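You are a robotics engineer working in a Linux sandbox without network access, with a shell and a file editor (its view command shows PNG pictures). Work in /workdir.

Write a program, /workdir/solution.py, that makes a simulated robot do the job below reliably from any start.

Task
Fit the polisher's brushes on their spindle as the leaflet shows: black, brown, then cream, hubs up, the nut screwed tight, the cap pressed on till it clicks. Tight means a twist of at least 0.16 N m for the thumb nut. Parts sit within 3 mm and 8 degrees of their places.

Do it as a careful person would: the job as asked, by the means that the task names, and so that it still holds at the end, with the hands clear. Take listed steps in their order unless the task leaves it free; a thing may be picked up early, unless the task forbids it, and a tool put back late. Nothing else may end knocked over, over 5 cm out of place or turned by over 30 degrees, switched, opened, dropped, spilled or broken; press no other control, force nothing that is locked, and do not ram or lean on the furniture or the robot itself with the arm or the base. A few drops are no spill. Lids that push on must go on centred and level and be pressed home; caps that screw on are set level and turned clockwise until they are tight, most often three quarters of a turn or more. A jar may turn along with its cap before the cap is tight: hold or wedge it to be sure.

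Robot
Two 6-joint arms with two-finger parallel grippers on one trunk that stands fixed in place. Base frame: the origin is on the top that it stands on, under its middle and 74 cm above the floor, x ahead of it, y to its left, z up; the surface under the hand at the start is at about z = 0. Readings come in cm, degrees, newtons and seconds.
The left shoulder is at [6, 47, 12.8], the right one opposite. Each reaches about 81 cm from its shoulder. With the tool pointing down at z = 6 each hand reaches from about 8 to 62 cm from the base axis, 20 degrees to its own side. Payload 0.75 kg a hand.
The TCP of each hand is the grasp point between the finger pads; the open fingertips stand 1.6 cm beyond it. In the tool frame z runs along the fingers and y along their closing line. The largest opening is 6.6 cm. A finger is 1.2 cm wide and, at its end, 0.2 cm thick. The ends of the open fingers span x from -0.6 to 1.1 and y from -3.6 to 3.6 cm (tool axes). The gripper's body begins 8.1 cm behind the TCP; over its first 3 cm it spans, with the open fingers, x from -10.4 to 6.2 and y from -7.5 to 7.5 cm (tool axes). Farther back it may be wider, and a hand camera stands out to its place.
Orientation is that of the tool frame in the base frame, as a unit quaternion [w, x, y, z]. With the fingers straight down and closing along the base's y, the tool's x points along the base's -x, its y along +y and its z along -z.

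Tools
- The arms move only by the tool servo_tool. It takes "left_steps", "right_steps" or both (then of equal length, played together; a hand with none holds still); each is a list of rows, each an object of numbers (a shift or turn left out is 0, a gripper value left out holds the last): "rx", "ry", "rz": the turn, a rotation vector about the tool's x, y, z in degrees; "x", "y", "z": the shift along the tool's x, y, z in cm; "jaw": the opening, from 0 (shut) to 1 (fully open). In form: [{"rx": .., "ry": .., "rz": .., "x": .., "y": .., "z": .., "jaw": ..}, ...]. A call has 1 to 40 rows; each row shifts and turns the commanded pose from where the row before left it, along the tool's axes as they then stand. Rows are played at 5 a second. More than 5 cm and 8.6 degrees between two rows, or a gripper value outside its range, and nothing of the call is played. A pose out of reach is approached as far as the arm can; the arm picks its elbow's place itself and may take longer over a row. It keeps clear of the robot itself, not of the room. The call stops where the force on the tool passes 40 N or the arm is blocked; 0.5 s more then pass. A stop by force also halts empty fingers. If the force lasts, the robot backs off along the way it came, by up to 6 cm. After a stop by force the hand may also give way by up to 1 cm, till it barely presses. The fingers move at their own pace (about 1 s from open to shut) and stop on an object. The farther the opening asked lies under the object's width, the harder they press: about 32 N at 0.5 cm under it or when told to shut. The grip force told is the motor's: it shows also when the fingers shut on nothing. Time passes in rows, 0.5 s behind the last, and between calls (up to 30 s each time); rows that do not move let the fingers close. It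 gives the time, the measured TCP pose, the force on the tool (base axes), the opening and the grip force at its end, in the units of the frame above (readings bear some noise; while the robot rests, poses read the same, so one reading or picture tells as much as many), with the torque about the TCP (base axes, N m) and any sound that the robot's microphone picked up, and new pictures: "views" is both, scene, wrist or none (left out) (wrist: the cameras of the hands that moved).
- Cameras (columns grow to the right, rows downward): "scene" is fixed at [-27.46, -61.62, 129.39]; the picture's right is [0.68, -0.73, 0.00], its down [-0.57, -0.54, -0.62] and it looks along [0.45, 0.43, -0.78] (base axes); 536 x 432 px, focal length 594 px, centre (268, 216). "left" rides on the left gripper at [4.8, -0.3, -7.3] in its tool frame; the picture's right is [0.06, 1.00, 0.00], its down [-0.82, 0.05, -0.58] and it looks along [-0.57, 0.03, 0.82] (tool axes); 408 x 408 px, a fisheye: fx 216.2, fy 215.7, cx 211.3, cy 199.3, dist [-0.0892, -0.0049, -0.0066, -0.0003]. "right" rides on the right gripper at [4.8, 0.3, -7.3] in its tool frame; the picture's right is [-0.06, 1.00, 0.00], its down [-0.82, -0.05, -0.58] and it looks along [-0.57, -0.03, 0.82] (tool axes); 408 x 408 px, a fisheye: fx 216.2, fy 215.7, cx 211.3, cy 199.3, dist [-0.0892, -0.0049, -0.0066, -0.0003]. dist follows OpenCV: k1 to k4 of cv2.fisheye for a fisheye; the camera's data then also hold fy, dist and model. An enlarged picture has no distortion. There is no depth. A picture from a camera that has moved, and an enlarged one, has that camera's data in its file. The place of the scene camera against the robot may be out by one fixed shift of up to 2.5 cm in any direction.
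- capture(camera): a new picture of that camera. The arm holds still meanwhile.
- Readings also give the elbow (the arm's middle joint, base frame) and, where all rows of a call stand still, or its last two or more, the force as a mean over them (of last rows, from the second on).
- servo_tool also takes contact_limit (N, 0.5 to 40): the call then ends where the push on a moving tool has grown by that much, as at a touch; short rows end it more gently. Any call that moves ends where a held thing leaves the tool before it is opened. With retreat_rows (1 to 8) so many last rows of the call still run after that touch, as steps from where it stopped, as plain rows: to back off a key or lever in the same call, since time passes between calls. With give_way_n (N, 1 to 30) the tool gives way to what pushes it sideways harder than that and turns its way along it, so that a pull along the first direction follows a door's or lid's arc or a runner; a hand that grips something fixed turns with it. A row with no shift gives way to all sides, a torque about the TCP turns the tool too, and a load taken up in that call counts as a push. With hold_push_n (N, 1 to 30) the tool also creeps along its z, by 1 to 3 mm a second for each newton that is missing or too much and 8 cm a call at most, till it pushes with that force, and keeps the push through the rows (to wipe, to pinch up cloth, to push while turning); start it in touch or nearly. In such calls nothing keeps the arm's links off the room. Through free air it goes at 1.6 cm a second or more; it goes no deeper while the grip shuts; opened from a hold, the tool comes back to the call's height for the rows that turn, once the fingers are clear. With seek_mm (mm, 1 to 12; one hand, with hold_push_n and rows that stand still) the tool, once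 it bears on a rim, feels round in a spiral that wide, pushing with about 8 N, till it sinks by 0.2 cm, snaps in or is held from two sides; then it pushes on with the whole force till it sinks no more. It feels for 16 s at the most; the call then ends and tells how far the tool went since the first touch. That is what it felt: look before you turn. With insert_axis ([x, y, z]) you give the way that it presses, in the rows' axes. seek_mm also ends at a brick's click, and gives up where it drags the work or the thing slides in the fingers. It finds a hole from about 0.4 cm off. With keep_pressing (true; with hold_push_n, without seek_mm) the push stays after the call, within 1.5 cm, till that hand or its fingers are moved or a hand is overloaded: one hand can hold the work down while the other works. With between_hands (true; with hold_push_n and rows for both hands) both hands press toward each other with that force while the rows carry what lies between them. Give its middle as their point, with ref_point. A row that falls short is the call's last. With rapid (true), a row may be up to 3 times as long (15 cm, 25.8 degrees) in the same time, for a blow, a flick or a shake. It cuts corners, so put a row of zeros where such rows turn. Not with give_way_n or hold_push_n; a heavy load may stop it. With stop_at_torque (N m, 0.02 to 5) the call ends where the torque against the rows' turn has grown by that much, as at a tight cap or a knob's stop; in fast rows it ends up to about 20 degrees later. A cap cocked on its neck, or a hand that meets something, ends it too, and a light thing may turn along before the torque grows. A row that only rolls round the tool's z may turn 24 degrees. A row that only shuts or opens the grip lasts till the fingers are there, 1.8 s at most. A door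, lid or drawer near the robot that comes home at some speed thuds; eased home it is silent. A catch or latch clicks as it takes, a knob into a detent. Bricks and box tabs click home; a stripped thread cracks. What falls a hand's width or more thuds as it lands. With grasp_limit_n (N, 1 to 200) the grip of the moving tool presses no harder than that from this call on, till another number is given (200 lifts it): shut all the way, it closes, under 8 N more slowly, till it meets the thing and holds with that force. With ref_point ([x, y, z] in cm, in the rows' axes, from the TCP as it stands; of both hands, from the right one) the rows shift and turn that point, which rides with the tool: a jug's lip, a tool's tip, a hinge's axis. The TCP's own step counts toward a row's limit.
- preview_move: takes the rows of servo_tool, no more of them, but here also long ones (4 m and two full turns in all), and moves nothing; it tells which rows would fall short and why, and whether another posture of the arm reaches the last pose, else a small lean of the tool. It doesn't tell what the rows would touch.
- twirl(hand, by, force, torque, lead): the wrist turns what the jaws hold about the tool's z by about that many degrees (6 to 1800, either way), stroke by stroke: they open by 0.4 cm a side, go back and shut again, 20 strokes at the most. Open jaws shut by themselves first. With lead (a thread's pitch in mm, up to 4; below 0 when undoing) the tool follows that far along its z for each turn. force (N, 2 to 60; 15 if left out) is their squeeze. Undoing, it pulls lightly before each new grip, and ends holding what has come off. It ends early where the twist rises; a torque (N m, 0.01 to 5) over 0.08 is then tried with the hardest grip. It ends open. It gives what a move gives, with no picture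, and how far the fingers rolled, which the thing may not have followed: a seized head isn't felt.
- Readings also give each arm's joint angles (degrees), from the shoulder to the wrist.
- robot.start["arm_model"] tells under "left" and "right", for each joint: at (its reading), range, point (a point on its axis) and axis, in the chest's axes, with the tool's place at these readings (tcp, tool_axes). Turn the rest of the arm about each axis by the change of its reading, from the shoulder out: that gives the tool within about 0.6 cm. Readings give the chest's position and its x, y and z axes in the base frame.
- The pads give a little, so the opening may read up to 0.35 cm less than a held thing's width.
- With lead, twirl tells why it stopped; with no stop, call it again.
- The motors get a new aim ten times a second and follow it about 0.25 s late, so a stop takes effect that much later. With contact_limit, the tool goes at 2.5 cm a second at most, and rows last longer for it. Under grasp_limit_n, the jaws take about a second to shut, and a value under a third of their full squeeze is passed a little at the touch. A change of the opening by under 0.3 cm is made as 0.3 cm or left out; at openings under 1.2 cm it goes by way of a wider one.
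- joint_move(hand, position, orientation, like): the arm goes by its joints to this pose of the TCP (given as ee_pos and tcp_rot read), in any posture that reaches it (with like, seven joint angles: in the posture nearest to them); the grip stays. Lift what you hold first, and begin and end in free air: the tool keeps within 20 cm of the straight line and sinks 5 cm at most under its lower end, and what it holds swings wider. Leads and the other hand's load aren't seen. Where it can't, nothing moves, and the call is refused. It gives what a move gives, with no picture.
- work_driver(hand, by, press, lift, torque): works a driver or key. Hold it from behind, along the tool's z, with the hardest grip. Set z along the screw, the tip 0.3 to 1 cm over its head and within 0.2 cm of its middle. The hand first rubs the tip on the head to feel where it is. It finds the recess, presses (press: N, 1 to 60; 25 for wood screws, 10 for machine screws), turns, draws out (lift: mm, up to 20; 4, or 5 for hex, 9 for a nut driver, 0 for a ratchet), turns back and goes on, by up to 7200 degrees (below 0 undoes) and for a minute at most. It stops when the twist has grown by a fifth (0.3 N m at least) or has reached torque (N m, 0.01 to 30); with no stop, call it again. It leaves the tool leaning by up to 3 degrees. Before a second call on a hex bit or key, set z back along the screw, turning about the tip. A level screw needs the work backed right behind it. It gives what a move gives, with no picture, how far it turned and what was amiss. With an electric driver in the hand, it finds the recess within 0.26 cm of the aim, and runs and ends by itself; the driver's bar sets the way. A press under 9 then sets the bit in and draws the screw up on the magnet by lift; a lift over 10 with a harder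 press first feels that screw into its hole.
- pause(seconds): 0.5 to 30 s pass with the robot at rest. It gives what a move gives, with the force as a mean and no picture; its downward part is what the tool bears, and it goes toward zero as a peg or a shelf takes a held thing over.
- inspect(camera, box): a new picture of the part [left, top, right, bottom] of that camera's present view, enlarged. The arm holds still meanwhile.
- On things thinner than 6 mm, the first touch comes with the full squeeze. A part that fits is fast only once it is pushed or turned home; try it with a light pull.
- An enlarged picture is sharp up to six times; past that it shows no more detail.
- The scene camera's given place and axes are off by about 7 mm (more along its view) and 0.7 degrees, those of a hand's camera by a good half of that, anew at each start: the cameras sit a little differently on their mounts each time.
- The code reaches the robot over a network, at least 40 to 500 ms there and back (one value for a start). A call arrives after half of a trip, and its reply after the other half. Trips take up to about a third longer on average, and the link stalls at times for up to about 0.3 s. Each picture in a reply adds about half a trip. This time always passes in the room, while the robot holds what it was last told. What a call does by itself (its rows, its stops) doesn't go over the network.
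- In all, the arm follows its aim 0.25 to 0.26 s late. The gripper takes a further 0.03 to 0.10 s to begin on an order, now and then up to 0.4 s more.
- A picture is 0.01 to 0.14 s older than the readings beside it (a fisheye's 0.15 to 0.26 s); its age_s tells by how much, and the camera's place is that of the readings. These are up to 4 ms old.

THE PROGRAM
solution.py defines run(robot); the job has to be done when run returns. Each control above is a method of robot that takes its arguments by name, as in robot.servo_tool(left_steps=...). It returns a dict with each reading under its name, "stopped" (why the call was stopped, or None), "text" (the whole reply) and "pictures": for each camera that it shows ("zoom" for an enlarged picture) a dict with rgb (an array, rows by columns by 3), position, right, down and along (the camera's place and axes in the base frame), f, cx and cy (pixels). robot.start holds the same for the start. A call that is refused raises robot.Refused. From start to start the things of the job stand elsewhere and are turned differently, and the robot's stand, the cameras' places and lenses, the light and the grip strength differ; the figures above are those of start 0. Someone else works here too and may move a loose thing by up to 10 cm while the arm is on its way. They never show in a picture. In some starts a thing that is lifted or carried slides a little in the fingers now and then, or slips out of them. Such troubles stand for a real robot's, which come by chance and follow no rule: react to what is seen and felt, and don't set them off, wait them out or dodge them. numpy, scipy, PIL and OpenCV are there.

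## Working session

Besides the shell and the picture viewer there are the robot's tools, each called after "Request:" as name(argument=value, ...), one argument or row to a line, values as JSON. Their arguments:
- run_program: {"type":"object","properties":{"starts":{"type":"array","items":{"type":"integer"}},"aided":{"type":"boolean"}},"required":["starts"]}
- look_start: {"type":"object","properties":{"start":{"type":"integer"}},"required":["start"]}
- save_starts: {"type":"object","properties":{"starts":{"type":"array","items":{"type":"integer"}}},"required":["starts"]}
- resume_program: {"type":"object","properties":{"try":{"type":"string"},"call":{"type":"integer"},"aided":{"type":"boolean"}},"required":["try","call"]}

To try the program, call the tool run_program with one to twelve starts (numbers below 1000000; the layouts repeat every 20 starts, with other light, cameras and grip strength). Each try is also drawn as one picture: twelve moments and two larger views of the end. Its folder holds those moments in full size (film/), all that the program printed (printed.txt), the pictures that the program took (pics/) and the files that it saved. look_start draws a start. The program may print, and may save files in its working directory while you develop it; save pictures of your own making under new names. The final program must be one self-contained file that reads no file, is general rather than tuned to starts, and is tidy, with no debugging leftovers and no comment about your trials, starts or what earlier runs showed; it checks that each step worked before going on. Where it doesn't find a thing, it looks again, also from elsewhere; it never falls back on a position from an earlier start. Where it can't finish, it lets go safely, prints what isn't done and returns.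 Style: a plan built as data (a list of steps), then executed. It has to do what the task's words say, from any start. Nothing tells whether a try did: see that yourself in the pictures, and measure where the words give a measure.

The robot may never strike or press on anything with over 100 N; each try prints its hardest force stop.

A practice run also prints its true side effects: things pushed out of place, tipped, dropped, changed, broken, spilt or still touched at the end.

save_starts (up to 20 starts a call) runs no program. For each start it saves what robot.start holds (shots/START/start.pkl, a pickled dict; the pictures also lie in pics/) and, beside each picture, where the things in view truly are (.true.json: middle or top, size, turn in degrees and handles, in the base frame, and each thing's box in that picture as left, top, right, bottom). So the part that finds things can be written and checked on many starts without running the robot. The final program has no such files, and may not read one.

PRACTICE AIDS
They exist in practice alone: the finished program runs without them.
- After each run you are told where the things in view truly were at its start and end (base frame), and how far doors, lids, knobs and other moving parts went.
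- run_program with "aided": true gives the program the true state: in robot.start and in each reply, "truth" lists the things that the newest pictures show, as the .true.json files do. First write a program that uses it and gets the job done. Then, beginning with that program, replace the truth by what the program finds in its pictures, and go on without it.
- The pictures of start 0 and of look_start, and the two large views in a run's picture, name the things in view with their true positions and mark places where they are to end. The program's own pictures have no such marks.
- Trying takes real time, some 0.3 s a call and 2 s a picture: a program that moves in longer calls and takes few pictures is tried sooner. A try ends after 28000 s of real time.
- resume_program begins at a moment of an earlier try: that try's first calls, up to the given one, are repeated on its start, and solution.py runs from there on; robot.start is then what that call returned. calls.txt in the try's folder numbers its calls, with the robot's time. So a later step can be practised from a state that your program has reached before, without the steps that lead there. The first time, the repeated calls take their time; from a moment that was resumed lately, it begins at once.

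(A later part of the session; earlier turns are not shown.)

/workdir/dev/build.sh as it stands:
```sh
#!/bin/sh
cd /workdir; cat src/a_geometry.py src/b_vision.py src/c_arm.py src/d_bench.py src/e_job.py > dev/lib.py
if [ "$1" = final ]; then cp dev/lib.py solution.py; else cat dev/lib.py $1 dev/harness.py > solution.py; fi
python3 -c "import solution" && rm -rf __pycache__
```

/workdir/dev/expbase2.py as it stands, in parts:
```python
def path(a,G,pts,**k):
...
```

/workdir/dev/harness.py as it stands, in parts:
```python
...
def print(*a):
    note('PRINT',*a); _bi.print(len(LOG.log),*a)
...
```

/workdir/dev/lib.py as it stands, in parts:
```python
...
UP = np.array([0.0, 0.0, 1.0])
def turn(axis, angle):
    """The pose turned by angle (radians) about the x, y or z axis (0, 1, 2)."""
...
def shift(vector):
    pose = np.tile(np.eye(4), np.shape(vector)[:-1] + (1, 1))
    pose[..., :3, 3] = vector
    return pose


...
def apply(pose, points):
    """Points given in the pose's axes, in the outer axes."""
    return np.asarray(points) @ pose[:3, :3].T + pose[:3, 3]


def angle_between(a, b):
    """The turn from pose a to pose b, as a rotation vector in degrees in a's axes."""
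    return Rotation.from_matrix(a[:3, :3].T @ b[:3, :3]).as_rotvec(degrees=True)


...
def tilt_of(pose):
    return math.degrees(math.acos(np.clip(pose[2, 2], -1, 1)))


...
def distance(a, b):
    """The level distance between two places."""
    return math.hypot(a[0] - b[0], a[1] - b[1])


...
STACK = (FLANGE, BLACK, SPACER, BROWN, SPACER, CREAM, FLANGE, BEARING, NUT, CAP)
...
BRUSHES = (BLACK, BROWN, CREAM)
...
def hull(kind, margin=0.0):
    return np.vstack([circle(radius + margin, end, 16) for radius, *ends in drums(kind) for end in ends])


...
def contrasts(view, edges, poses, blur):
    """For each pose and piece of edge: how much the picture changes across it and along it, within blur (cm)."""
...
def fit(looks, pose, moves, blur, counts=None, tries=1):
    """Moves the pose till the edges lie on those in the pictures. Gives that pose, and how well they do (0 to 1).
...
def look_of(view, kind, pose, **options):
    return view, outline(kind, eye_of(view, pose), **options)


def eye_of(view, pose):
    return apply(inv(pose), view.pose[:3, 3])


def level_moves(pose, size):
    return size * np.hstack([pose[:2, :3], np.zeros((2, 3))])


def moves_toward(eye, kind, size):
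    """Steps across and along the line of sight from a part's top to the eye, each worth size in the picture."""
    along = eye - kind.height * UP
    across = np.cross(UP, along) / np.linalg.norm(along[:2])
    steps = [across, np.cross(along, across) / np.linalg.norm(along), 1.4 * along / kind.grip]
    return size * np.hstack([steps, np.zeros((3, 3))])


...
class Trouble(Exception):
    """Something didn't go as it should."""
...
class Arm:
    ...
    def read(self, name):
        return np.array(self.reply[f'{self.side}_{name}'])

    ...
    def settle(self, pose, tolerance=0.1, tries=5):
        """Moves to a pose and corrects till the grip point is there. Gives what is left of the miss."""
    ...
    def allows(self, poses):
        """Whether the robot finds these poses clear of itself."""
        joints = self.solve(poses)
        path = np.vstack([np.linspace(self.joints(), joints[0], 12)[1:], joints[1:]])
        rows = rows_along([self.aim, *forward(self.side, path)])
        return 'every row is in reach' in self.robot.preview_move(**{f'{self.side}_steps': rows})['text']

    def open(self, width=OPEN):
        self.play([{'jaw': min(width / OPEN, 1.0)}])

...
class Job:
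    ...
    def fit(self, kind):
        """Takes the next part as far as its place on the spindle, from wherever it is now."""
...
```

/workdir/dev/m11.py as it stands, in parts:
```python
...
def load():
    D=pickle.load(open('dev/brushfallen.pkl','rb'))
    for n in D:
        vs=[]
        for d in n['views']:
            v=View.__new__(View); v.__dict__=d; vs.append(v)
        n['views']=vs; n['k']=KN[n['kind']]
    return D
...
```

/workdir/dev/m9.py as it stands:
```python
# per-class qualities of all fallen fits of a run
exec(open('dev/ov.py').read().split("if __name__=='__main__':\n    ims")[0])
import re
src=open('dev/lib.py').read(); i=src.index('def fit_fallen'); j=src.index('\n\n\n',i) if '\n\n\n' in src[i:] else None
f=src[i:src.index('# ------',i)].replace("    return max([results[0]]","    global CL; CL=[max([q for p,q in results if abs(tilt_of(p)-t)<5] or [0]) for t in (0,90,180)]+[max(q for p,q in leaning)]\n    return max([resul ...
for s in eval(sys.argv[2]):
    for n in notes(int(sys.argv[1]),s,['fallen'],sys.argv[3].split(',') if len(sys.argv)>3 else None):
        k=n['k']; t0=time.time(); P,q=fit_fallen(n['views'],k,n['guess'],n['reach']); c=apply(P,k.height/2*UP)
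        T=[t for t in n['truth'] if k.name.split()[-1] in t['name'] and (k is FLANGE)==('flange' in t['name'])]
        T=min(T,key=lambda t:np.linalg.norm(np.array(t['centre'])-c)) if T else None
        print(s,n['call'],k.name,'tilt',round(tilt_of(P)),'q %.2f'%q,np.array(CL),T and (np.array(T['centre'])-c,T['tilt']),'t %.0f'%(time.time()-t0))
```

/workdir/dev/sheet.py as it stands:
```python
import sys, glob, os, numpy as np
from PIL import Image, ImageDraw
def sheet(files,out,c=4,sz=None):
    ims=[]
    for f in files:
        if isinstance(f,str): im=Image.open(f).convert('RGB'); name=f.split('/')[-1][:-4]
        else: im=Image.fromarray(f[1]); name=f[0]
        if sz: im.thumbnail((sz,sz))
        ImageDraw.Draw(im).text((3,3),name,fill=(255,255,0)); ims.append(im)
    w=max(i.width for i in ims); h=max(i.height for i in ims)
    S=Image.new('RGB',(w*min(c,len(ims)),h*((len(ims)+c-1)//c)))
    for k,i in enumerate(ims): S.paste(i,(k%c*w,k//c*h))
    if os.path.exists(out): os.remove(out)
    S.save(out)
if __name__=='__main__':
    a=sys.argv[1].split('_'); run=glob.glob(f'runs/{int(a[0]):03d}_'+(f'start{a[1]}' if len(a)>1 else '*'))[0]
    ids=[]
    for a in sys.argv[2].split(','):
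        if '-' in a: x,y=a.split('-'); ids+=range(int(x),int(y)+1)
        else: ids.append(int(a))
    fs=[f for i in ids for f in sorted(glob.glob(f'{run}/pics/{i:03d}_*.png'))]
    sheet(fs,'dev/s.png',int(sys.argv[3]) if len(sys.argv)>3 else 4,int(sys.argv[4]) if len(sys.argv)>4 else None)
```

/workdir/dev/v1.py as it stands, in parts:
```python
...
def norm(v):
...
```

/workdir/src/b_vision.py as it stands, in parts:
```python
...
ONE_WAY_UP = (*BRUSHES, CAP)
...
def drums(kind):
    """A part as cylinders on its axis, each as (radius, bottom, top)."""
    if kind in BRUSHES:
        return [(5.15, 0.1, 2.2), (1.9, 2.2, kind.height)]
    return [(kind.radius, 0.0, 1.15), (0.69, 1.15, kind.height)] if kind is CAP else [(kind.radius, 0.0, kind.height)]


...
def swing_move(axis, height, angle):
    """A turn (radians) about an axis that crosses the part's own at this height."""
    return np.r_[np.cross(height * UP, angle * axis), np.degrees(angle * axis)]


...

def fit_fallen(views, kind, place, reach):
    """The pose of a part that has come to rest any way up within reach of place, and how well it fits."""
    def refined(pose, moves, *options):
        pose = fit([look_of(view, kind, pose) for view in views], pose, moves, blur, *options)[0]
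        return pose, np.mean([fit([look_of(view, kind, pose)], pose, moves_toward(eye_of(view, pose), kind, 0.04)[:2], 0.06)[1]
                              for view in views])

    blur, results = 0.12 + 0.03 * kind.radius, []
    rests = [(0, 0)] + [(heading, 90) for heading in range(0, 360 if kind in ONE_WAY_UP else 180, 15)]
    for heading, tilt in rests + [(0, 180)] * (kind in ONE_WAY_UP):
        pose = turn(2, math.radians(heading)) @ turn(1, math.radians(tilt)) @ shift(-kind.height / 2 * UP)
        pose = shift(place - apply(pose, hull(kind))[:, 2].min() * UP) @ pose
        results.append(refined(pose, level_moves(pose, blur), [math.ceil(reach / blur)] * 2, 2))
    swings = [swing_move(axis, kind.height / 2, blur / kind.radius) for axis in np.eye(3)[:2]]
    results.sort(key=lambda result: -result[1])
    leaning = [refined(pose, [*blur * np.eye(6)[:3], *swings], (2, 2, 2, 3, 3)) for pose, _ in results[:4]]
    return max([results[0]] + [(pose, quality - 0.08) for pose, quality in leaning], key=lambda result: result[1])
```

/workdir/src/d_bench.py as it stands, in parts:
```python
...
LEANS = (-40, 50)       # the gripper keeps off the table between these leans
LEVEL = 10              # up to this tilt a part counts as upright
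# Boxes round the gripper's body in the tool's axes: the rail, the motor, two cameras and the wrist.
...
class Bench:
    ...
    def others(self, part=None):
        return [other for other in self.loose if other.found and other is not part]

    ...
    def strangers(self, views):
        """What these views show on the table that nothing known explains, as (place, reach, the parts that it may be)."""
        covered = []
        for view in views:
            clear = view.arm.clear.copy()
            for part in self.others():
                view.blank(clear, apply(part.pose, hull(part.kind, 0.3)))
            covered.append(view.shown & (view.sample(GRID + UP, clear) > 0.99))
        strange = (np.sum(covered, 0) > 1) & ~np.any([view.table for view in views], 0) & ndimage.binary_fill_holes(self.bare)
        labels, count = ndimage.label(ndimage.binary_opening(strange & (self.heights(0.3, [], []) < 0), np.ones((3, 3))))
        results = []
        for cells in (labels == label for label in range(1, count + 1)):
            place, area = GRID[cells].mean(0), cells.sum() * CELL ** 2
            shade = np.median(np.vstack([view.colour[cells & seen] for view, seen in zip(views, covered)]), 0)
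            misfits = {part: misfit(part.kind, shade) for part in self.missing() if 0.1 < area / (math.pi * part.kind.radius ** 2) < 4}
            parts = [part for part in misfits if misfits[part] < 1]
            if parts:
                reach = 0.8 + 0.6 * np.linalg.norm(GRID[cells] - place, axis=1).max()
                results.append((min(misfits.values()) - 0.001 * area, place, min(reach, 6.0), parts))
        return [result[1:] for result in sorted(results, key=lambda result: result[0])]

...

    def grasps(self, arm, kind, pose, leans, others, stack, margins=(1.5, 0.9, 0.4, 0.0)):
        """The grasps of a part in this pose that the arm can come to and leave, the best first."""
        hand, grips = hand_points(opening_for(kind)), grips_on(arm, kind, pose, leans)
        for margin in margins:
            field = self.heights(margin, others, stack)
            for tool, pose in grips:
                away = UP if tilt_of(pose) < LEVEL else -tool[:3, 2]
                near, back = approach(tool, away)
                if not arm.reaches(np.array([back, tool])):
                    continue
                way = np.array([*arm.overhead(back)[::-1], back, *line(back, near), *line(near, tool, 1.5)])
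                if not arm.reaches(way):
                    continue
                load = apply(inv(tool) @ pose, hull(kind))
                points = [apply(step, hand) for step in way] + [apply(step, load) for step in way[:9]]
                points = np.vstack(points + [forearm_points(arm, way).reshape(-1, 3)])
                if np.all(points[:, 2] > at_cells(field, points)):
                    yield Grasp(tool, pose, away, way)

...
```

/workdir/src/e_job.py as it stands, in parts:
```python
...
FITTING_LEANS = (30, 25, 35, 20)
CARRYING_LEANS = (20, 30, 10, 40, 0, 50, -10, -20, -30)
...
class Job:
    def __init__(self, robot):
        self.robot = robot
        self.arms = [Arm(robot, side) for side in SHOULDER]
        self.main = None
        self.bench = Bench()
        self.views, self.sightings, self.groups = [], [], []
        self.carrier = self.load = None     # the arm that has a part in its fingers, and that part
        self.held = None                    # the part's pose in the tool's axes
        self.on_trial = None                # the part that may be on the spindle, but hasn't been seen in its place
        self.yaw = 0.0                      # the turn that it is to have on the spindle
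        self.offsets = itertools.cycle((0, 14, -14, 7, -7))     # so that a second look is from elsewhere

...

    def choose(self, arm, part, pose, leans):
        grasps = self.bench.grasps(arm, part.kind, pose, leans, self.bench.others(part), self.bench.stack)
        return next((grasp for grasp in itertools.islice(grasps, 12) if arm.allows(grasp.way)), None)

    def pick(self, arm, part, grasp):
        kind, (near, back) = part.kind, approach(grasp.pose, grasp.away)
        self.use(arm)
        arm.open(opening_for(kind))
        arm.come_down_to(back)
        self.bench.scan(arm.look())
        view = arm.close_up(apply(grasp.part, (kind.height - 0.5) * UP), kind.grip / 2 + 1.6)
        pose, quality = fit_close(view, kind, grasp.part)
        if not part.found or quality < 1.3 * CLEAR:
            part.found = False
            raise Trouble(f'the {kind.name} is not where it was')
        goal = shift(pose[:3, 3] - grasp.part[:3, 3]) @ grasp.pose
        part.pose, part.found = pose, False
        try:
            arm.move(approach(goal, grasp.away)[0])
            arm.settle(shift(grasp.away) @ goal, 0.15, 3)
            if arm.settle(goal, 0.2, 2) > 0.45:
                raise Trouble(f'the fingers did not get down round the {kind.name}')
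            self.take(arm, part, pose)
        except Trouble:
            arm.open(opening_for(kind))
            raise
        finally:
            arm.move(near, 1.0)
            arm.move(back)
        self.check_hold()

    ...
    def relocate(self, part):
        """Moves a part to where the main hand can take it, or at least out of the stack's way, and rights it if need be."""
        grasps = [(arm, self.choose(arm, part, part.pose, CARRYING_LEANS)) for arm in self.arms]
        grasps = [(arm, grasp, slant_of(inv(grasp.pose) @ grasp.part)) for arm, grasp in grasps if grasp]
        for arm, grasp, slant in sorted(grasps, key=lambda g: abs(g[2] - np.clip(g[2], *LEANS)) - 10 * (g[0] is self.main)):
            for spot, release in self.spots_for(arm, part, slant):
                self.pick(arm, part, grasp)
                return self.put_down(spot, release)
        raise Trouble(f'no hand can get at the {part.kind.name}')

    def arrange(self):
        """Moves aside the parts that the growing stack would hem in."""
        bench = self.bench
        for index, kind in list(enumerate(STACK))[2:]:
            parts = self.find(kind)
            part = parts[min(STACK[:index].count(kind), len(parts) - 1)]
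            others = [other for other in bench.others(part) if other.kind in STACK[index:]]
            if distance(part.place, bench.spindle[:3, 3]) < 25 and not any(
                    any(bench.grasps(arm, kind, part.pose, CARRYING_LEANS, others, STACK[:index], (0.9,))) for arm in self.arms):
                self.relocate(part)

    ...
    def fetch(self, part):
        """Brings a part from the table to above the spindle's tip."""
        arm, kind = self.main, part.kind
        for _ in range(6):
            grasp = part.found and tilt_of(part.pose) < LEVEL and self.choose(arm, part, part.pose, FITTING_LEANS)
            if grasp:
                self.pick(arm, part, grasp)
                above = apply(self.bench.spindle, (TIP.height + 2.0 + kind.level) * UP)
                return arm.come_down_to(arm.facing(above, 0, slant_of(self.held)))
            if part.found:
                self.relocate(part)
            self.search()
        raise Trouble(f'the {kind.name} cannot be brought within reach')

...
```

View /workdir/dev/s.png

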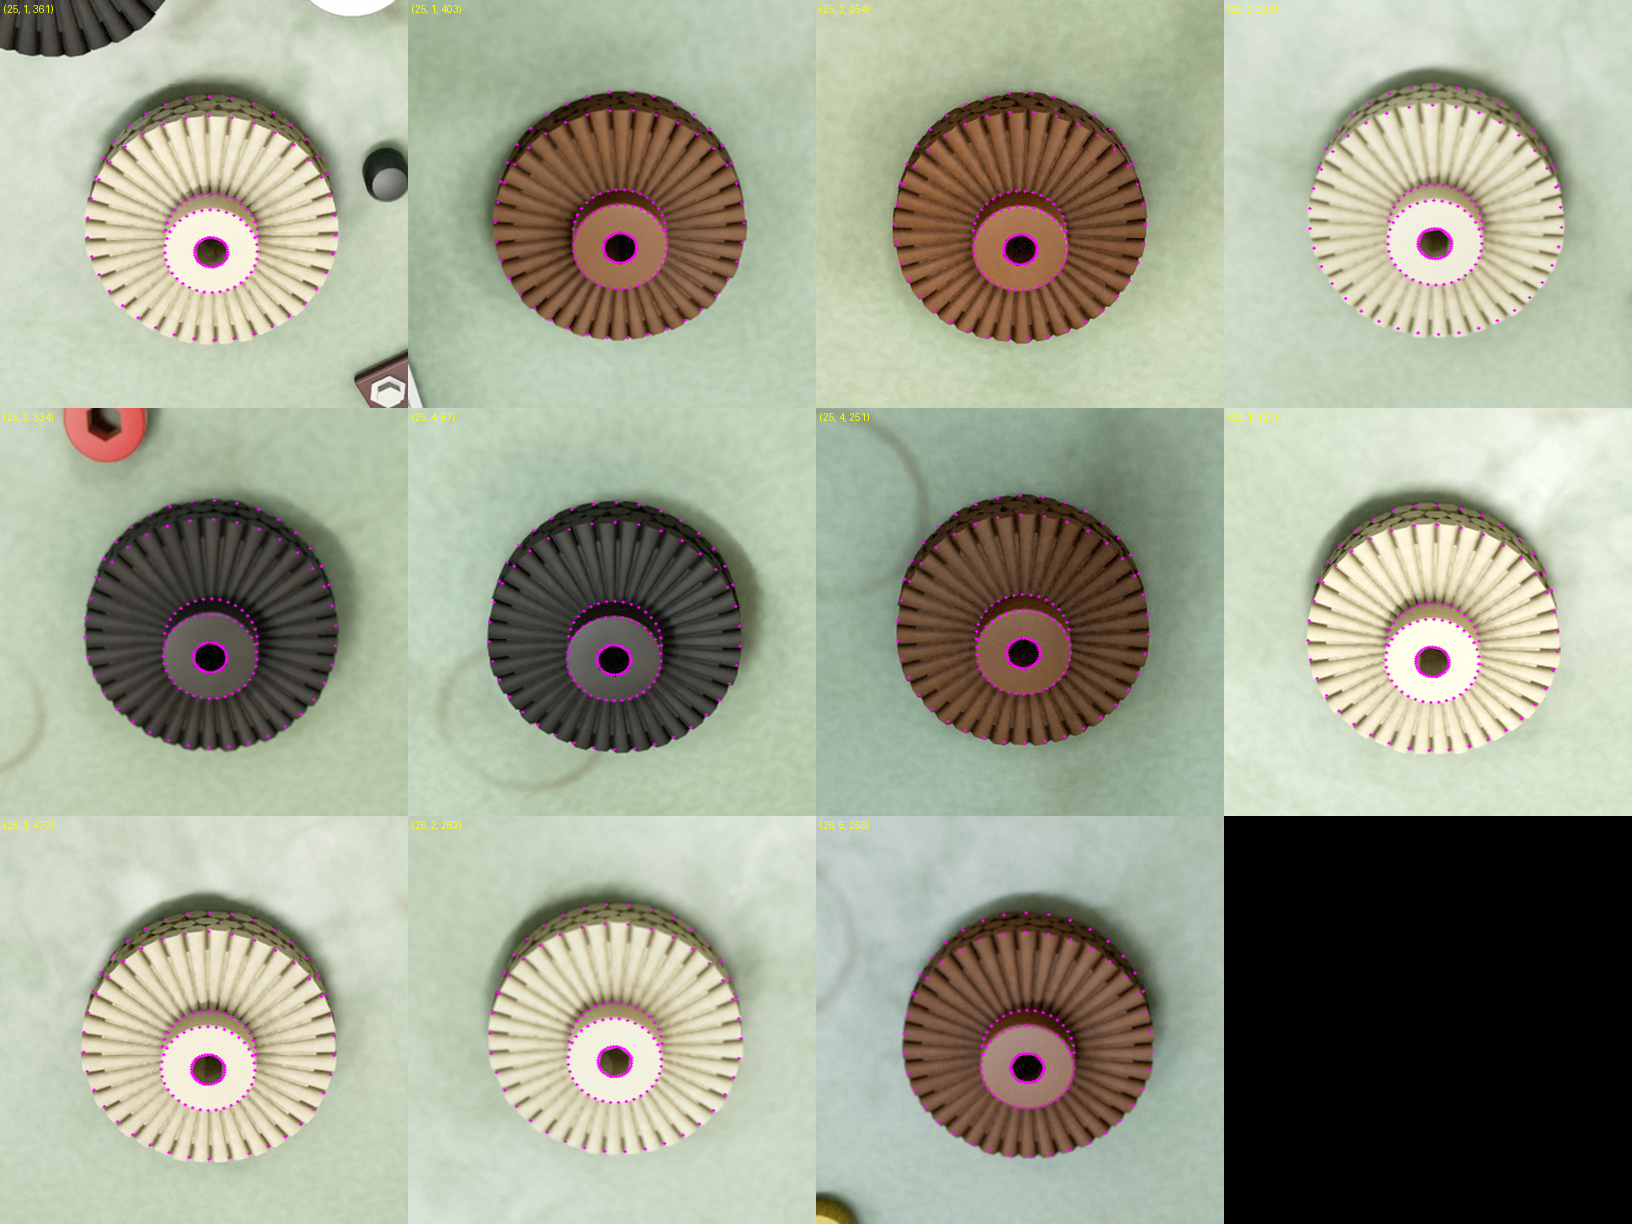

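```bash
cd /workdir && cat > dev/m12.py <<'E'
exec(open('dev/m11.py').read().split("if __name__=='__main__':\n  ims")[0])
def drums(kind):
    if kind in BRUSHES: return [(5.25, 0.0, 2.25), (1.9, 2.25, kind.height)]
def qual(looks,pose,blur):
    across, along = np.hstack([np.vstack(contrasts(*look, pose[None], blur)) for look in looks])
    return np.mean((across - along) / (across + along + 0.03))
def ff(views, kind, place, reach):
    def refined(pose, moves, *options):
        pose = fit([look_of(view, kind, pose) for view in views], pose, moves, blur, *options)[0]
        Q=[]
        for view in views:
            L=[look_of(view, kind, pose)]
            P,q=fit(L, pose, moves_toward(eye_of(view, pose), kind, 0.04)[:2], 0.06)
            Q.append([q]+[qual(L,P,b) for b in (.15,.25,.4)])
        return pose,np.mean(Q,0)
    blur, results = 0.12 + 0.03 * kind.radius, []
    rests = [(0, 0)] + [(heading, 90) for heading in range(0, 360, 15)]
    for heading, tilt in rests + [(0, 180)]:
        pose = turn(2, math.radians(heading)) @ turn(1, math.radians(tilt)) @ shift(-kind.height / 2 * UP)
        pose = shift(place - apply(pose, hull(kind))[:, 2].min() * UP) @ pose
        results.append(refined(pose, level_moves(pose, blur), [math.ceil(reach / blur)] * 2, 2))
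    return results[0][1],np.max([q for p,q in results[1:-1]],0),results[-1][1]
for n in load():
    print(n['id'],n['kind'][:5],n['T'] and n['T']['tilt'],*ff(n['views'],n['k'],n['guess'],n['reach']))
E
python3 dev/m12.py
```

```text
(25, 1, 276) black 180 [0.31 0.44 0.59 0.72] [0.16 0.18 0.19 0.23] [0.61 0.75 0.8  0.81]
(25, 1, 361) cream 0 [0.52 0.59 0.64 0.65] [0.14 0.12 0.18 0.2 ] [0.42 0.46 0.57 0.69]
(25, 1, 403) brown 0 [0.61 0.71 0.76 0.75] [0.15 0.18 0.18 0.19] [0.46 0.51 0.62 0.75]
(25, 2, 254) brown 0 [0.61 0.69 0.76 0.77] [0.11 0.12 0.16 0.19] [0.36 0.43 0.59 0.77]
(25, 2, 296) cream 0 [0.68 0.72 0.71 0.71] [0.14 0.16 0.19 0.18] [0.43 0.46 0.61 0.74]
(25, 2, 334) black 0 [0.72 0.75 0.78 0.76] [0.15 0.17 0.17 0.19] [0.43 0.47 0.6  0.76]
(25, 4, 87) black 0 [0.58 0.67 0.74 0.75] [0.15 0.17 0.19 0.21] [0.35 0.46 0.61 0.72]
(25, 4, 251) brown 0 [0.62 0.7  0.76 0.76] [0.17 0.15 0.16 0.17] [0.37 0.43 0.6  0.75]
(26, 1, 320) cream 0 [0.46 0.55 0.62 0.65] [0.18 0.18 0.2  0.18] [0.36 0.43 0.57 0.67]
(26, 1, 347) cream None [0.08 0.08 0.08 0.1 ] [0.11 0.14 0.13 0.17] [0.14 0.13 0.13 0.13]
(26, 1, 372) cream None [0.16 0.14 0.13 0.14] [0.21 0.23 0.21 0.22] [0.15 0.14 0.17 0.14]
(26, 1, 382) cream None [0.09 0.09 0.12 0.12] [0.16 0.16 0.18 0.16] [ 0.07  0.04  0.02 -0.  ]
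(26, 1, 389) cream None [0.07 0.08 0.09 0.12] [0.17 0.15 0.13 0.14] [0.07 0.11 0.1  0.06]
(26, 1, 400) cream None [0.17 0.2  0.25 0.3 ] [0.13 0.13 0.14 0.13] [0.1  0.14 0.16 0.23]
(26, 1, 410) cream None [0.18 0.16 0.15 0.14] [0.18 0.2  0.24 0.29] [0.15 0.16 0.13 0.1 ]
(26, 1, 449) cream None [0.12 0.12 0.13 0.12] [0.27 0.29 0.33 0.31] [0.14 0.11 0.05 0.01]
(26, 1, 470) cream 0 [0.4  0.48 0.57 0.61] [0.18 0.15 0.19 0.17] [0.4  0.47 0.58 0.66]
(26, 2, 262) cream 0 [0.55 0.58 0.63 0.65] [0.17 0.16 0.17 0.17] [0.48 0.54 0.63 0.71]
(26, 5, 250) brown 0 [0.74 0.77 0.78 0.78] [0.16 0.17 0.2  0.19] [0.46 0.5  0.63 0.77]
```

```bash
cd /workdir && python3 - <<'E'
import re
p='src/b_vision.py'; s=open(p).read()
s=s.replace("return [(5.15, 0.1, 2.2), (1.9, 2.2, kind.height)]","return [(5.25, 0.0, 2.25), (1.9, 2.25, kind.height)]")
i=s.index("def fit_fallen")
s=s[:i]+'''def fit_fallen(views, kind, place, reach):
    """The pose of a part that has come to rest any way up within reach of place, and how well it fits."""
    def refined(pose, moves, *options):
        pose = fit([look_of(view, kind, pose) for view in views], pose, moves, blur, *options)[0]
        qualities = [fit([look_of(view, kind, pose)], pose, moves_toward(eye_of(view, pose), kind, 0.06)[:2], 0.06,
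                         [2 + round(kind.radius / 2)] * 2, 2)[1] for view in views]
        return pose, np.mean(qualities) - 0.05 * (tilt_of(pose) > 0.01)

    blur, results = 0.12 + 0.03 * kind.radius, []
    rests = [(0, 0)] + [(heading, 90) for heading in range(0, 360 if kind in ONE_WAY_UP else 180, 15)]
    for heading, tilt in rests + [(0, 180)] * (kind in ONE_WAY_UP):
        pose = turn(2, math.radians(heading)) @ turn(1, math.radians(tilt)) @ shift(-kind.height / 2 * UP)
        pose = shift(place - apply(pose, hull(kind))[:, 2].min() * UP) @ pose
        results.append(refined(pose, level_moves(pose, blur), [math.ceil(reach / blur)] * 2, 2))
    swings = [swing_move(axis, kind.height / 2, blur / kind.radius) for axis in np.eye(3)[:2]]
    results.sort(key=lambda result: -result[1])
    leaning = [refined(pose, [*blur * np.eye(6)[:3], *swings], (2, 2, 2, 3, 3)) for pose, _ in results[:4]]
    return max([results[0]] + [(pose, quality - 0.05) for pose, quality in leaning], key=lambda result: result[1])
'''
open(p,'w').write(s)
E
sh dev/build.sh; python3 dev/m9.py 25 "(1,2,4)" > /tmp/a.txt & python3 dev/m9.py 26 "(1,2,5,6,7,14,15,3)" > /tmp/b.txt; wait; cat /tmp/a.txt /tmp/b.txt
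```

```text
1 91 flange tilt 0 q 0.67 [0.67 0.13 0.   0.67] (array([-0.43, -0.52,  0.05]), 180) t 2
1 128 cap tilt 0 q 0.79 [0.79 0.37 0.51 0.78] (array([-0.06, -0.41,  0.  ]), 0) t 3
1 170 cap tilt 180 q 0.76 [0.54 0.35 0.76 0.76] (array([ 0.59, -0.56,  0.  ]), 180) t 3
1 214 cap tilt 90 q 0.64 [0.42 0.64 0.27 0.64] (array([ 0.17, -0.36, -0.03]), 90) t 3
1 276 black brush tilt 180 q 0.57 [0.31 0.13 0.57 0.53] (array([ 0.22, -0.36, -0.  ]), 180) t 6
1 318 thumb nut tilt 0 q 0.77 [0.77 0.17 0.   0.72] (array([-0.17, -0.34,  0.  ]), 180) t 2
1 361 cream brush tilt 0 q 0.52 [0.52 0.09 0.37 0.41] (array([ 0.09, -0.23,  0.  ]), 0) t 6
1 403 brown brush tilt 0 q 0.61 [0.61 0.1  0.41 0.54] (array([-0.04, -0.54,  0.  ]), 0) t 6
2 82 thumb nut tilt 90 q 0.17 [0.13 0.17 0.   0.13] (array([-34.72,   4.63,  -1.  ]), 0) t 2
2 92 thumb nut tilt 0 q 0.75 [0.75 0.16 0.   0.69] (array([0.05, 0.05, 0.  ]), 0) t 2
2 133 thumb nut tilt 0 q 0.75 [0.75 0.15 0.   0.67] (array([ 0.09, -0.02,  0.  ]), 0) t 2
2 174 bearing tilt 0 q 0.78 [0.78 0.15 0.   0.72] (array([0.12, 0.19, 0.05]), 0) t 3
2 215 spacer tilt 0 q 0.74 [0.74 0.15 0.   0.7 ] (array([-0.45,  0.05,  0.  ]), 180) t 2
2 254 brown brush tilt 0 q 0.61 [0.61 0.07 0.32 0.54] (array([ 0.08, -0.13,  0.  ]), 0) t 6
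2 296 cream brush tilt 0 q 0.68 [0.68 0.1  0.38 0.62] (array([-0.27,  0.04,  0.  ]), 0) t 6
2 334 black brush tilt 0 q 0.72 [0.72 0.11 0.38 0.66] (array([-0.39,  0.1 ,  0.  ]), 0) t 5
4 87 black brush tilt 0 q 0.57 [0.57 0.13 0.38 0.52] (array([-0.68,  0.1 ,  0.  ]), 0) t 6
4 129 bearing tilt 0 q 0.80 [0.8  0.17 0.   0.7 ] (array([-0.63, -0.09,  0.05]), 0) t 3
4 172 flange tilt 0 q 0.69 [0.69 0.13 0.   0.64] (array([-0.69,  0.39,  0.05]), 0) t 2
4 212 cap tilt 90 q 0.22 [0.19 0.19 0.1  0.27] (array([35.14, -5.65,  0.15]), 90) t 2
4 251 brown brush tilt 0 q 0.62 [0.62 0.11 0.32 0.57] (array([-0.76, -0.16,  0.  ]), 0) t 5
4 262 cap tilt 69 q 0.22 [0.09 0.14 0.04 0.27] (array([ 38.65, -16.24,   0.27]), 90) t 3
4 307 cap tilt 90 q 0.19 [0.1  0.19 0.04 0.2 ] (array([ 27.21, -47.93,  -0.03]), 90) t 3
4 317 cap tilt 90 q 0.27 [0.16 0.27 0.08 0.26] (array([ 33.81, -47.77,  -0.03]), 90) t 2
4 344 cap tilt 90 q 0.59 [0.41 0.57 0.21 0.64] (array([-0.75, -0.11, -0.13]), 90) t 3
4 370 spacer tilt 0 q 0.31 [0.31 0.23 0.   0.32] (array([ 6.72, 13.08, -0.35]), 0) t 5
1 320 cream brush tilt 0 q 0.54 [0.54 0.14 0.38 0.39] (array([0.34, 0.  , 0.  ]), 0) t 6
1 347 cream brush tilt 0 q 0.11 [0.11 0.08 0.1  0.1 ] (array([-30.3,  10.5,   3.9]), 0) t 5
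1 372 cream brush tilt 83 q 0.23 [0.15 0.19 0.13 0.28] (array([-27.56,  23.  ,   1.16]), 0) t 8
1 382 cream brush tilt 90 q 0.12 [0.08 0.12 0.08 0.17] (array([-52.95,  31.12,   0.45]), 0) t 8
1 389 cream brush tilt 90 q 0.12 [0.04 0.12 0.04 0.13] (array([-47.86,  27.38,   0.45]), 0) t 3
1 400 cream brush tilt 0 q 0.23 [0.23 0.14 0.05 0.2 ] (array([ 0.42, -0.56, -2.2 ]), 0) t 7
1 410 cream brush tilt 81 q 0.22 [0.2  0.16 0.14 0.27] (array([ 3.39, -1.34,  0.67]), 0) t 8
1 449 cream brush tilt 90 q 0.22 [0.13 0.22 0.12 0.27] (array([-48.36,  42.24,   0.45]), 0) t 5
1 470 cream brush tilt 0 q 0.51 [0.51 0.11 0.4  0.43] (array([ 0.03, -0.22,  0.  ]), 0) t 6
2 262 cream brush tilt 0 q 0.55 [0.55 0.16 0.44 0.5 ] (array([-0.14,  0.  ,  0.  ]), 0) t 5
5 74 flange tilt 0 q 0.66 [0.66 0.11 0.   0.6 ] (array([-0.4 , -0.3 ,  0.05]), 0) t 2
5 112 flange tilt 0 q 0.64 [0.64 0.12 0.   0.58] (array([-0.42, -0.22,  0.05]), 0) t 2
5 250 brown brush tilt 0 q 0.74 [0.74 0.13 0.4  0.69] (array([-0.49, -0.19,  0.  ]), 0) t 6
6 345 bearing tilt 0 q 0.70 [0.7  0.17 0.   0.71] (array([-0.26, -0.04,  0.05]), 0) t 3
7 619 cap tilt 0 q 0.73 [0.73 0.41 0.51 0.72] (array([0.27, 0.13, 0.  ]), 0) t 2
14 421 thumb nut tilt 0 q 0.75 [0.75 0.18 0.   0.69] (array([-0.14, -0.35,  0.  ]), 0) t 2
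14 456 thumb nut tilt 0 q 0.76 [0.76 0.19 0.   0.7 ] (array([-0.14, -0.36,  0.  ]), 0) t 2
14 489 thumb nut tilt 0 q 0.77 [0.77 0.19 0.   0.68] (array([-0.08, -0.33,  0.  ]), 0) t 2
14 522 thumb nut tilt 0 q 0.76 [0.76 0.2  0.   0.67] (array([-0.09, -0.37,  0.  ]), 0) t 2
14 556 thumb nut tilt 0 q 0.76 [0.76 0.2  0.   0.69] (array([ 0.03, -0.28,  0.  ]), 0) t 2
15 151 spacer tilt 0 q 0.72 [0.72 0.18 0.   0.68] (array([ 0.43, -0.1 ,  0.  ]), 0) t 2
15 465 thumb nut tilt 0 q 0.79 [0.79 0.19 0.   0.79] (array([ 0.34, -0.06,  0.  ]), 0) t 2
3 359 bearing tilt 0 q 0.72 [0.72 0.17 0.   0.66] (array([ 0.04, -0.04,  0.05]), 0) t 3
```

```bash
cd /workdir && grep -B14 -m1 'did not get down' runs/026_start14/notes.txt | cut -c1-250; grep -E 'pick thumb|close thumb' runs/026_start14/notes.txt | cut -c1-200; echo; grep -B10 -m1 'did not get down' runs/026_start3/notes.txt | cut -c1-250;  grep -E 'pick bear|close bear' runs/026_start3/notes.txt | cut -c1-200; echo; grep -B10 -A8 -m1 'not in the fingers' runs/026_start7/notes.txt | cut -c1-250; echo;  grep -B8 -A8 -m1 'not in the fingers' runs/026_start15/notes.txt | cut -c1-250
```

```text
[373]     settle 0.06
[375]     push 8 [35.88  6.51 19.4 ] [-3.7  4.8  6.9]
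[376]     push 12 [35.87  6.5  19.4 ] [ 3.1 -4.9 12.7]
[377]     push 16 [35.85  6.52 19.36] [ 1.4 -1.8 12.2]
[378]     push 20 [35.86  6.55 19.33] [ 2.  -3.9 15.5]
[379]     push 24 [35.89  6.54 18.76] [-3.8  4.3 20.4]
[380]     push 24 [35.89  6.53 18.76] [ 3.6 -6.9 23.7]
[381]     push 28 [35.89  6.53 18.75] [ 4.8 -5.6 27. ]
[382]     push 32 [35.89  6.53 18.74] [ 4.5 -6.8 32.2]
[386]   height bearing 18.0 -> 18.02 q 0.63 ([35.8, 6.0, 18.4], 98.0, 0)
[387] pick thumb nut left [29.38  9.46  0.  ] lean 35 slant 35 swing 24
[392]   close thumb nut [29.38  9.46  0.  ] -> [29.6   9.35 -0.07] tilt 0.0 q 0.66 ([29.4, 9.1, 0.7], -8.0, 0)
[395]     settle 0.1
[397]     settle 0.49
[400] PRINT Mishap: the fingers did not get down round the thumb nut.
[387] pick thumb nut left [29.38  9.46  0.  ] lean 35 slant 35 swing 24
[392]   close thumb nut [29.38  9.46  0.  ] -> [29.6   9.35 -0.07] tilt 0.0 q 0.66 ([29.4, 9.1, 0.7], -8.0, 0)
[422] pick thumb nut left [29.54  9.45  0.  ] lean 35 slant 35 swing 24
[426]   close thumb nut [29.54  9.45  0.  ] -> [29.6   9.37 -0.04] tilt 0.0 q 0.66 ([29.4, 9.1, 0.7], -8.0, 0)
[457] pick thumb nut left [29.54  9.46  0.  ] lean 35 slant 35 swing 24
[461]   close thumb nut [29.54  9.46  0.  ] -> [29.63  9.34 -0.07] tilt 0.0 q 0.66 ([29.4, 9.1, 0.7], -8.0, 0)
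[490] pick thumb nut left [29.48  9.43  0.  ] lean 35 slant 35 swing 24
[494]   close thumb nut [29.48  9.43  0.  ] -> [29.6   9.35 -0.05] tilt 0.0 q 0.67 ([29.4, 9.1, 0.7], -8.0, 0)
[523] pick thumb nut left [29.49  9.47  0.  ] lean 35 slant 35 swing 24
[527]   close thumb nut [29.49  9.47  0.  ] -> [29.62  9.33 -0.09] tilt 0.0 q 0.67 ([29.4, 9.1, 0.7], -8.0, 0)
[557] pick thumb nut left [29.37  9.38  0.  ] lean 35 slant 35 swing 24
[561]   close thumb nut [29.37  9.38  0.  ] -> [29.63  9.38 -0.07] tilt 0.0 q 0.67 ([29.4, 9.1, 0.7], -8.0, 0)

[316]   sink 21.5 0.0 [0. 0.] True [ 0.02  0.07 21.26] [ 0.3  0.  -0.3]
[317]   sink 21.1 0 [0 0] True [ 0.06  0.02 20.74] [0.7 0.5 1.8]
[318]   held flange d [0.03 0.04 0.01] at [35.71 11.2  20.75] tilt 0.4 yaw 59.4 q 0.66 ([35.8, 11.0, 21.2], -91.0, 1)
[321]   sink 17.35 0 [0 0] True [ 0.02  0.02 17.2 ] [0.  0.1 0.8]
[321]     relax [35.59 11.16 18.12] swing 6 [0.  0.1 0.8] [0.09 0.12 0.  ]
[325]   height flange 17.1 -> 17.11 q 0.47 ([35.8, 11.0, 17.6], -89.0, 0)
[326] pick bearing left [28.03  8.98  0.  ] lean 35 slant 35 swing 48
[331]   close bearing [28.03  8.98  0.  ] -> [28.17  8.99 -0.06] tilt 0.0 q 0.83 ([28.3, 8.9, 0.5], 3.0, 0)
[333]     settle 0.13
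[335]     settle 0.56
[338] PRINT Mishap: the fingers did not get down round the bearing.
[326] pick bearing left [28.03  8.98  0.  ] lean 35 slant 35 swing 48
[331]   close bearing [28.03  8.98  0.  ] -> [28.17  8.99 -0.06] tilt 0.0 q 0.83 ([28.3, 8.9, 0.5], 3.0, 0)
[360] pick bearing left [28.1   8.94  0.  ] lean 35 slant 33 swing 56
[364]   close bearing [28.11  8.89  0.36] -> [28.08  8.93  0.08] tilt 6.4 q 0.7 ([28.3, 8.9, 0.5], 3.0, 0)

[569]     relax [35.32 10.9  20.03] swing -22 [-3.5  3.2  0.1] [-0.08 -0.19  0.25]
[575]     settle 0.11
[577]    ! servo_tool stopped in row 5 (left hand): the torque grew by the amount asked; the commanded pose is now the measured one None 
[577]     relax [35.28 10.95 20.11] swing 29 [-0.9  1.2  1. ] [-0.14 -0.04 -0.14]
[579]     relax [35.32 10.93 20.11] swing 27 [ 2.1 -4.4  1.3] [0.21 0.08 0.64]
[584]   height thumb nut 19.0 -> 18.94 q 0.67 ([35.8, 11.0, 19.7], 27.0, 0)
[585] pick cap left [46.72  9.61  0.  ] lean 30 slant 30 swing -80
[590]   close cap [46.72  9.61  0.  ] -> [46.69  9.67 -0.04] tilt 0.0 q 0.82 ([47.1, 9.8, 0.8], 52.0, 0)
[592]     settle 0.11
[593]     settle 0.17
[597] PRINT Mishap: the cap is not in the fingers.
[609]   strangers 3 [(array([55.34,  9.82]), np.float64(1.4), ['cap']), (array([16.  , 43.12]), np.float64(1.1), ['cap'])]
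[619]   fallen cap [55.34  9.82  0.  ] 1.45 3 -> [55.63  9.67  0.8 ] tilt 0.0 head 0 q 0.73 ([55.9, 9.8, 0.8], 54.0, 0)
[620] pick cap left [55.63  9.67  0.  ] lean 30 slant 30 swing 0
[624]   close cap [55.63  9.67  0.  ] -> [55.46  9.71  0.05] tilt 0.0 q 0.8 ([55.9, 9.8, 0.8], 54.0, 0)
[628]     settle 0.16
[629]     settle 0.11
[630]   take 1.82 12.2 in tool [-0.01 -0.    0.85] [-3.3  2.9  4. ]
[635]   held cap d [ 0.   -0.13 -0.01] at [35.26 10.89 24.39] tilt 1.7 yaw 46.0 q 0.53 ([35.8, 11.1, 25.2], 40.0, 1)

[105]   held black brush d [-0.01 -0.06 -0.01] at [25.44 20.9  20.88] tilt 0.2 yaw 0.2 q 0.64 ([25.8, 20.9, 22.7], -150.0, 0)
[111]   sink 17.35 0 [0 0] True [-0.04 -0.03 17.15] [ 2.1 -3.2  1.7]
[112]     relax [25.46 21.05 11.75] swing -18 [-0.8  0.7  1.8] [ 0.12  0.07 -0.03]
[116]   height black brush 3.9 -> 3.82 q 0.55 ([25.8, 21.0, 5.7], -149.0, 0)
[117] pick spacer left [19.76 46.7   0.  ] lean 25 slant 25 swing -144
[122]   close spacer [19.76 46.7   0.  ] -> [19.75 46.65  0.02] tilt 0.0 q 0.7 ([20.3, 46.7, 0.6], -7.0, 0)
[124]     settle 0.08
[125]     settle 0.02
[129] PRINT Mishap: the spacer is not in the fingers.
[141]   strangers 3 [(array([18.07, 41.2 ]), np.float64(1.9), ['spacer'])]
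[151]   fallen spacer [18.07 41.2   0.  ] 1.9 3 -> [18.07 41.2   0.6 ] tilt 0.0 head 0 q 0.73 ([18.5, 41.1, 0.6], -5.0, 0)
[155] pick spacer left [18.07 41.2   0.  ] lean 25 slant 25 swing -144
[159]   close spacer [18.07 41.2   0.  ] -> [17.98 41.06 -0.03] tilt 0.0 q 0.73 ([18.5, 41.1, 0.6], -5.0, 0)
[162]     settle 0.11
[163]     settle 0.06
[164]   take 2.85 33.0 in tool [ 0.09 -0.    0.98] [0.8 1.5 7. ]
[169]   held spacer d [-0.14  0.23  0.09] at [25.38 21.18 23.6 ] tilt 0.8 yaw 21.2 q 0.8 ([25.7, 21.1, 24.2], 111.0, 0)
```

```bash
cd /workdir && python3 - <<'E'
import pickle,numpy as np,sys
sys.path.insert(0,'dev')
from sheet import sheet
ims=[]
for s,rng in ((14,range(388,400)),(3,range(327,338))):
    st,log,N=pickle.load(open(f'runs/026_start{s}/log.pkl','rb'))
    for i in rng:
        n,k,r=log[i]
        print(s,i+1,n,len(k.get('left_steps',[])),r.get('left_ee_pos'),r.get('left_wrist_force'),r.get('left_torque'))
        for c,p in (r.get('pictures') or {}).items(): ims.append((f'{s} {i+1} {c}',p['rgb']))
sheet(ims,'dev/s.png',4,430)
E
grep -E 'spindle|pick' runs/026_start14/notes.txt | cut -c1-140 | head -14;  grep -E 'spindle' runs/026_start3/notes.txt | cut -c1-140; ls runs/026_start14/film
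```

```text
14 389 servo_tool 1 [35.26, 6.27, 32.4] [-4.2, 5.3, -4.3] [-0.13, -0.06, 0.0]
14 390 servo_tool 20 [26.19, 10.94, 9.18] [-0.2, 0.6, 2.1] [0.07, 0.04, 0.08]
14 391 capture 0 None None None
14 392 inspect 0 None None None
14 393 servo_tool 4 [28.96, 9.34, 5.08] [-1.6, 1.2, 1.6] [0.11, 0.04, 0.09]
14 394 servo_tool 4 [29.05, 9.37, 3.03] [0.5, -0.2, 2.1] [0.06, 0.0, 0.13]
14 395 servo_tool 2 [28.96, 9.39, 2.89] [0.2, 0.2, 0.6] [0.04, -0.01, 0.06]
14 396 servo_tool 2 [28.98, 9.11, 2.48] [-1.0, 1.1, 6.6] [-0.13, -0.25, 0.14]
14 397 servo_tool 2 [28.92, 9.15, 2.4] [-3.3, 3.9, 11.0] [-0.52, -0.74, 0.16]
14 398 servo_tool 1 [28.92, 9.15, 2.4] [-3.1, 4.9, 10.5] [-0.44, -0.68, 0.11]
14 399 servo_tool 4 [28.68, 9.41, 5.38] [0.3, -0.7, -2.5] [-0.11, 0.05, -0.05]
14 400 servo_tool 4 [26.21, 11.04, 9.09] [2.6, -3.7, -1.9] [-0.12, -0.03, -0.12]
3 328 servo_tool 1 [33.04, 12.46, 32.21] [-2.1, 4.4, -2.8] [-0.11, -0.12, 0.02]
3 329 servo_tool 17 [24.07, 8.99, 8.75] [0.0, -1.1, 1.9] [0.05, -0.04, 0.06]
3 330 capture 0 None None None
3 331 inspect 0 None None None
3 332 servo_tool 4 [27.18, 8.63, 4.61] [-0.9, 2.6, 1.2] [0.03, 0.04, 0.09]
3 333 servo_tool 3 [27.14, 8.77, 2.54] [-0.2, -1.0, 2.1] [0.06, 0.03, 0.09]
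3 334 servo_tool 2 [27.38, 8.55, 2.09] [-1.3, 3.2, 9.5] [-0.1, -0.41, 0.05]
3 335 servo_tool 2 [27.38, 8.55, 2.09] [-1.8, 2.7, 11.6] [0.0, -0.42, 0.16]
3 336 servo_tool 1 [27.38, 8.55, 2.08] [-1.8, 2.3, 10.2] [-0.03, -0.44, 0.14]
3 337 servo_tool 4 [27.04, 8.66, 4.57] [-0.3, -0.4, -2.3] [-0.1, -0.02, -0.07]
3 338 servo_tool 4 [24.17, 9.33, 8.71] [1.3, -5.7, -2.1] [-0.08, 0.0, -0.08]
[34] survey 14 [('flange', 7), ('flange', 7), ('black brush', 3), ('brown brush', 3), ('cream brush', 4), ('spacer', 7), ('spacer', 4), ('be
[46] spindle [35.95  6.5   0.  ] 0.7 left 50.4 [array([-0.08,  0.27,  0.03,  1.89,  0.88, -1.2 ,  0.05,  0.03, -0.04,  0.04,  0.09, -0.26,  
[47] pick flange left [35.07 -6.97  0.  ] lean 30 slant 30 swing 24
[79] pick black brush left [45.57 14.98  0.  ] lean 30 slant 30 swing 0
[113] pick spacer left [45.3   2.41  0.  ] lean 30 slant 30 swing -64
[155] pick brown brush left [46.86 -6.94  0.  ] lean 35 slant 35 swing -32
[195] pick spacer left [ 32.49 -21.95   0.  ] lean 50 slant 50 swing 0
[219] pick spacer left [40. 26.  0.] lean 30 slant 30 swing -16
[256] pick cream brush left [36.42 48.55  0.  ] lean 30 slant 30 swing -8
[291] pick flange left [35.63 34.2   0.  ] lean 30 slant 30 swing -24
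[325] pick bearing left [18.58 -5.16  0.  ] lean 30 slant 30 swing 0
[387] pick thumb nut left [29.38  9.46  0.  ] lean 35 slant 35 swing 24
[422] pick thumb nut left [29.54  9.45  0.  ] lean 35 slant 35 swing 24
[457] pick thumb nut left [29.54  9.46  0.  ] lean 35 slant 35 swing 24
[34] survey 14 [('flange', 6), ('flange', 5), ('black brush', 5), ('brown brush', 2), ('cream brush', 4), ('spacer', 7), ('spacer', 7), ('be
[46] spindle [35.63 11.18  0.  ] 0.6 left 46.5 [array([-0.56,  0.42,  0.11,  2.61,  2.01, -0.58,  0.22, -0.02,  0.14,  0.02, -0.06, -0.31,  
00_0s.png
01_38s.png
02_99s.png
03_142s.png
04_202s.png
05_281s.png
06_429s.png
07_589s.png
08_730s.png
09_857s.png
10_1058s.png
11_1186s.png
```

View /workdir/dev/s.png

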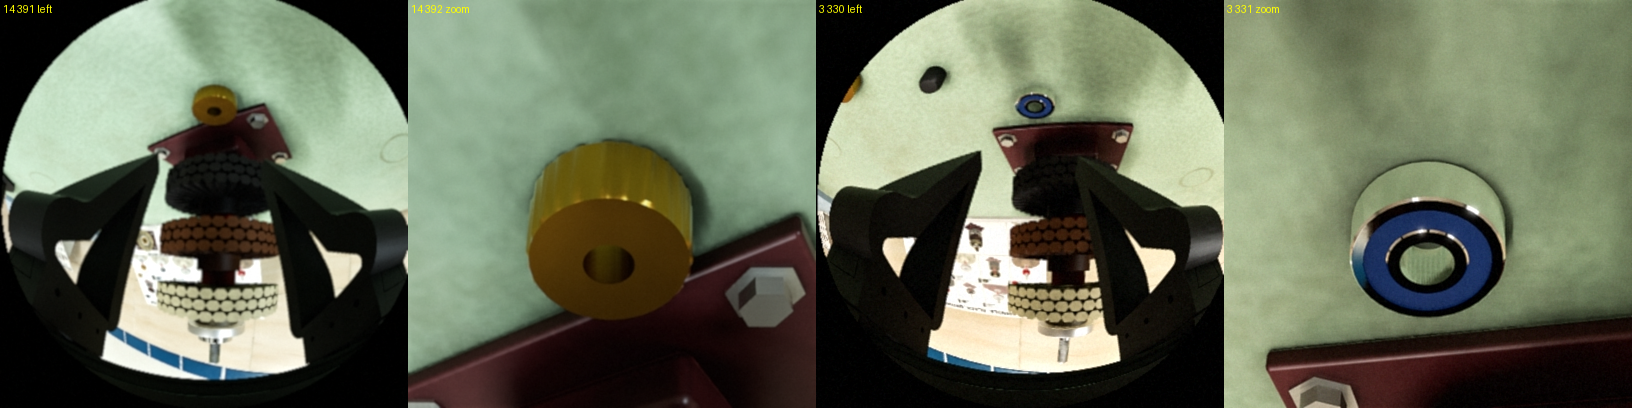

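```bash
cd /workdir && python3 - <<'E'
p='src/e_job.py'; s=open(p).read()
s=s.replace('''        self.offsets = itertools''','''        self.blocked = []                   # the tool's poses that the hand did not get to
        self.offsets = itertools''')
s=s.replace('''    def choose(self, arm, part, pose, leans):
        grasps = self.bench.grasps(arm, part.kind, pose, leans, self.bench.others(part), self.bench.stack)
        return next((grasp for grasp in itertools.islice(grasps, 12) if arm.allows(grasp.way)), None)
''','''    def choose(self, arm, part, pose, leans, margins=MARGINS):
        """The best grasp of a part in this pose that isn't like one that has failed; None if there is none."""
        grasps = (grasp for grasp in self.bench.grasps(arm, part.kind, pose, leans, self.bench.others(part), self.bench.stack, margins)
                  if not any(distance(grasp.pose[:3, 3], pose[:3, 3]) < 2 and np.linalg.norm(angle_between(grasp.pose, pose)) < 15
                             for pose in self.blocked))
        return next((grasp for grasp in itertools.islice(grasps, 12) if arm.allows(grasp.way)), None)
''')
s=s.replace('''            if arm.settle(goal, 0.2, 2) > 0.45:
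''','''            if arm.settle(goal, 0.2, 2) > 0.45:
                self.blocked.append(goal)
''')
s=s.replace('''        raise Trouble(f'no hand can get at the {part.kind.name}')''','''        part.found = False
        raise Trouble(f'no hand can get at the {part.kind.name}')''')
s=s.replace('''            if distance(part.place, bench.spindle[:3, 3]) < 25 and not any(
                    any(bench.grasps(arm, kind, part.pose, CARRYING_LEANS, others, STACK[:index], (0.9,))) for arm in self.arms):
''','''            if distance(part.place, bench.spindle[:3, 3]) < 14 + kind.radius and not any(
                    bench.grasps(self.main, kind, part.pose, FITTING_LEANS, others, STACK[:index], MARGINS[1:2])):
''')
s=s.replace("self.choose(arm, part, part.pose, FITTING_LEANS)","self.choose(arm, part, part.pose, FITTING_LEANS, MARGINS[:2])")
open(p,'w').write(s)
p='src/d_bench.py'; s=open(p).read()
s=s.replace("stack, margins=(1.5, 0.9, 0.4, 0.0)):","stack, margins):")
s=s.replace("LEVEL = 10 ","MARGINS = (1.5, 0.9, 0.4, 0.0)\nLEVEL = 10 ")
s=s.replace('''                results.append((min(misfits.values()) - 0.001 * area, place, min(reach, 6.0), parts))''','''                apart = min(0.0 if part.pose is None else distance(part.place, place) for part in parts)
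                results.append((min(misfits.values()) - 0.001 * area + 0.01 * apart, place, min(reach, 6.0), parts))''')
open(p,'w').write(s)
E
sh dev/build.sh
```

```text
(no output)
```

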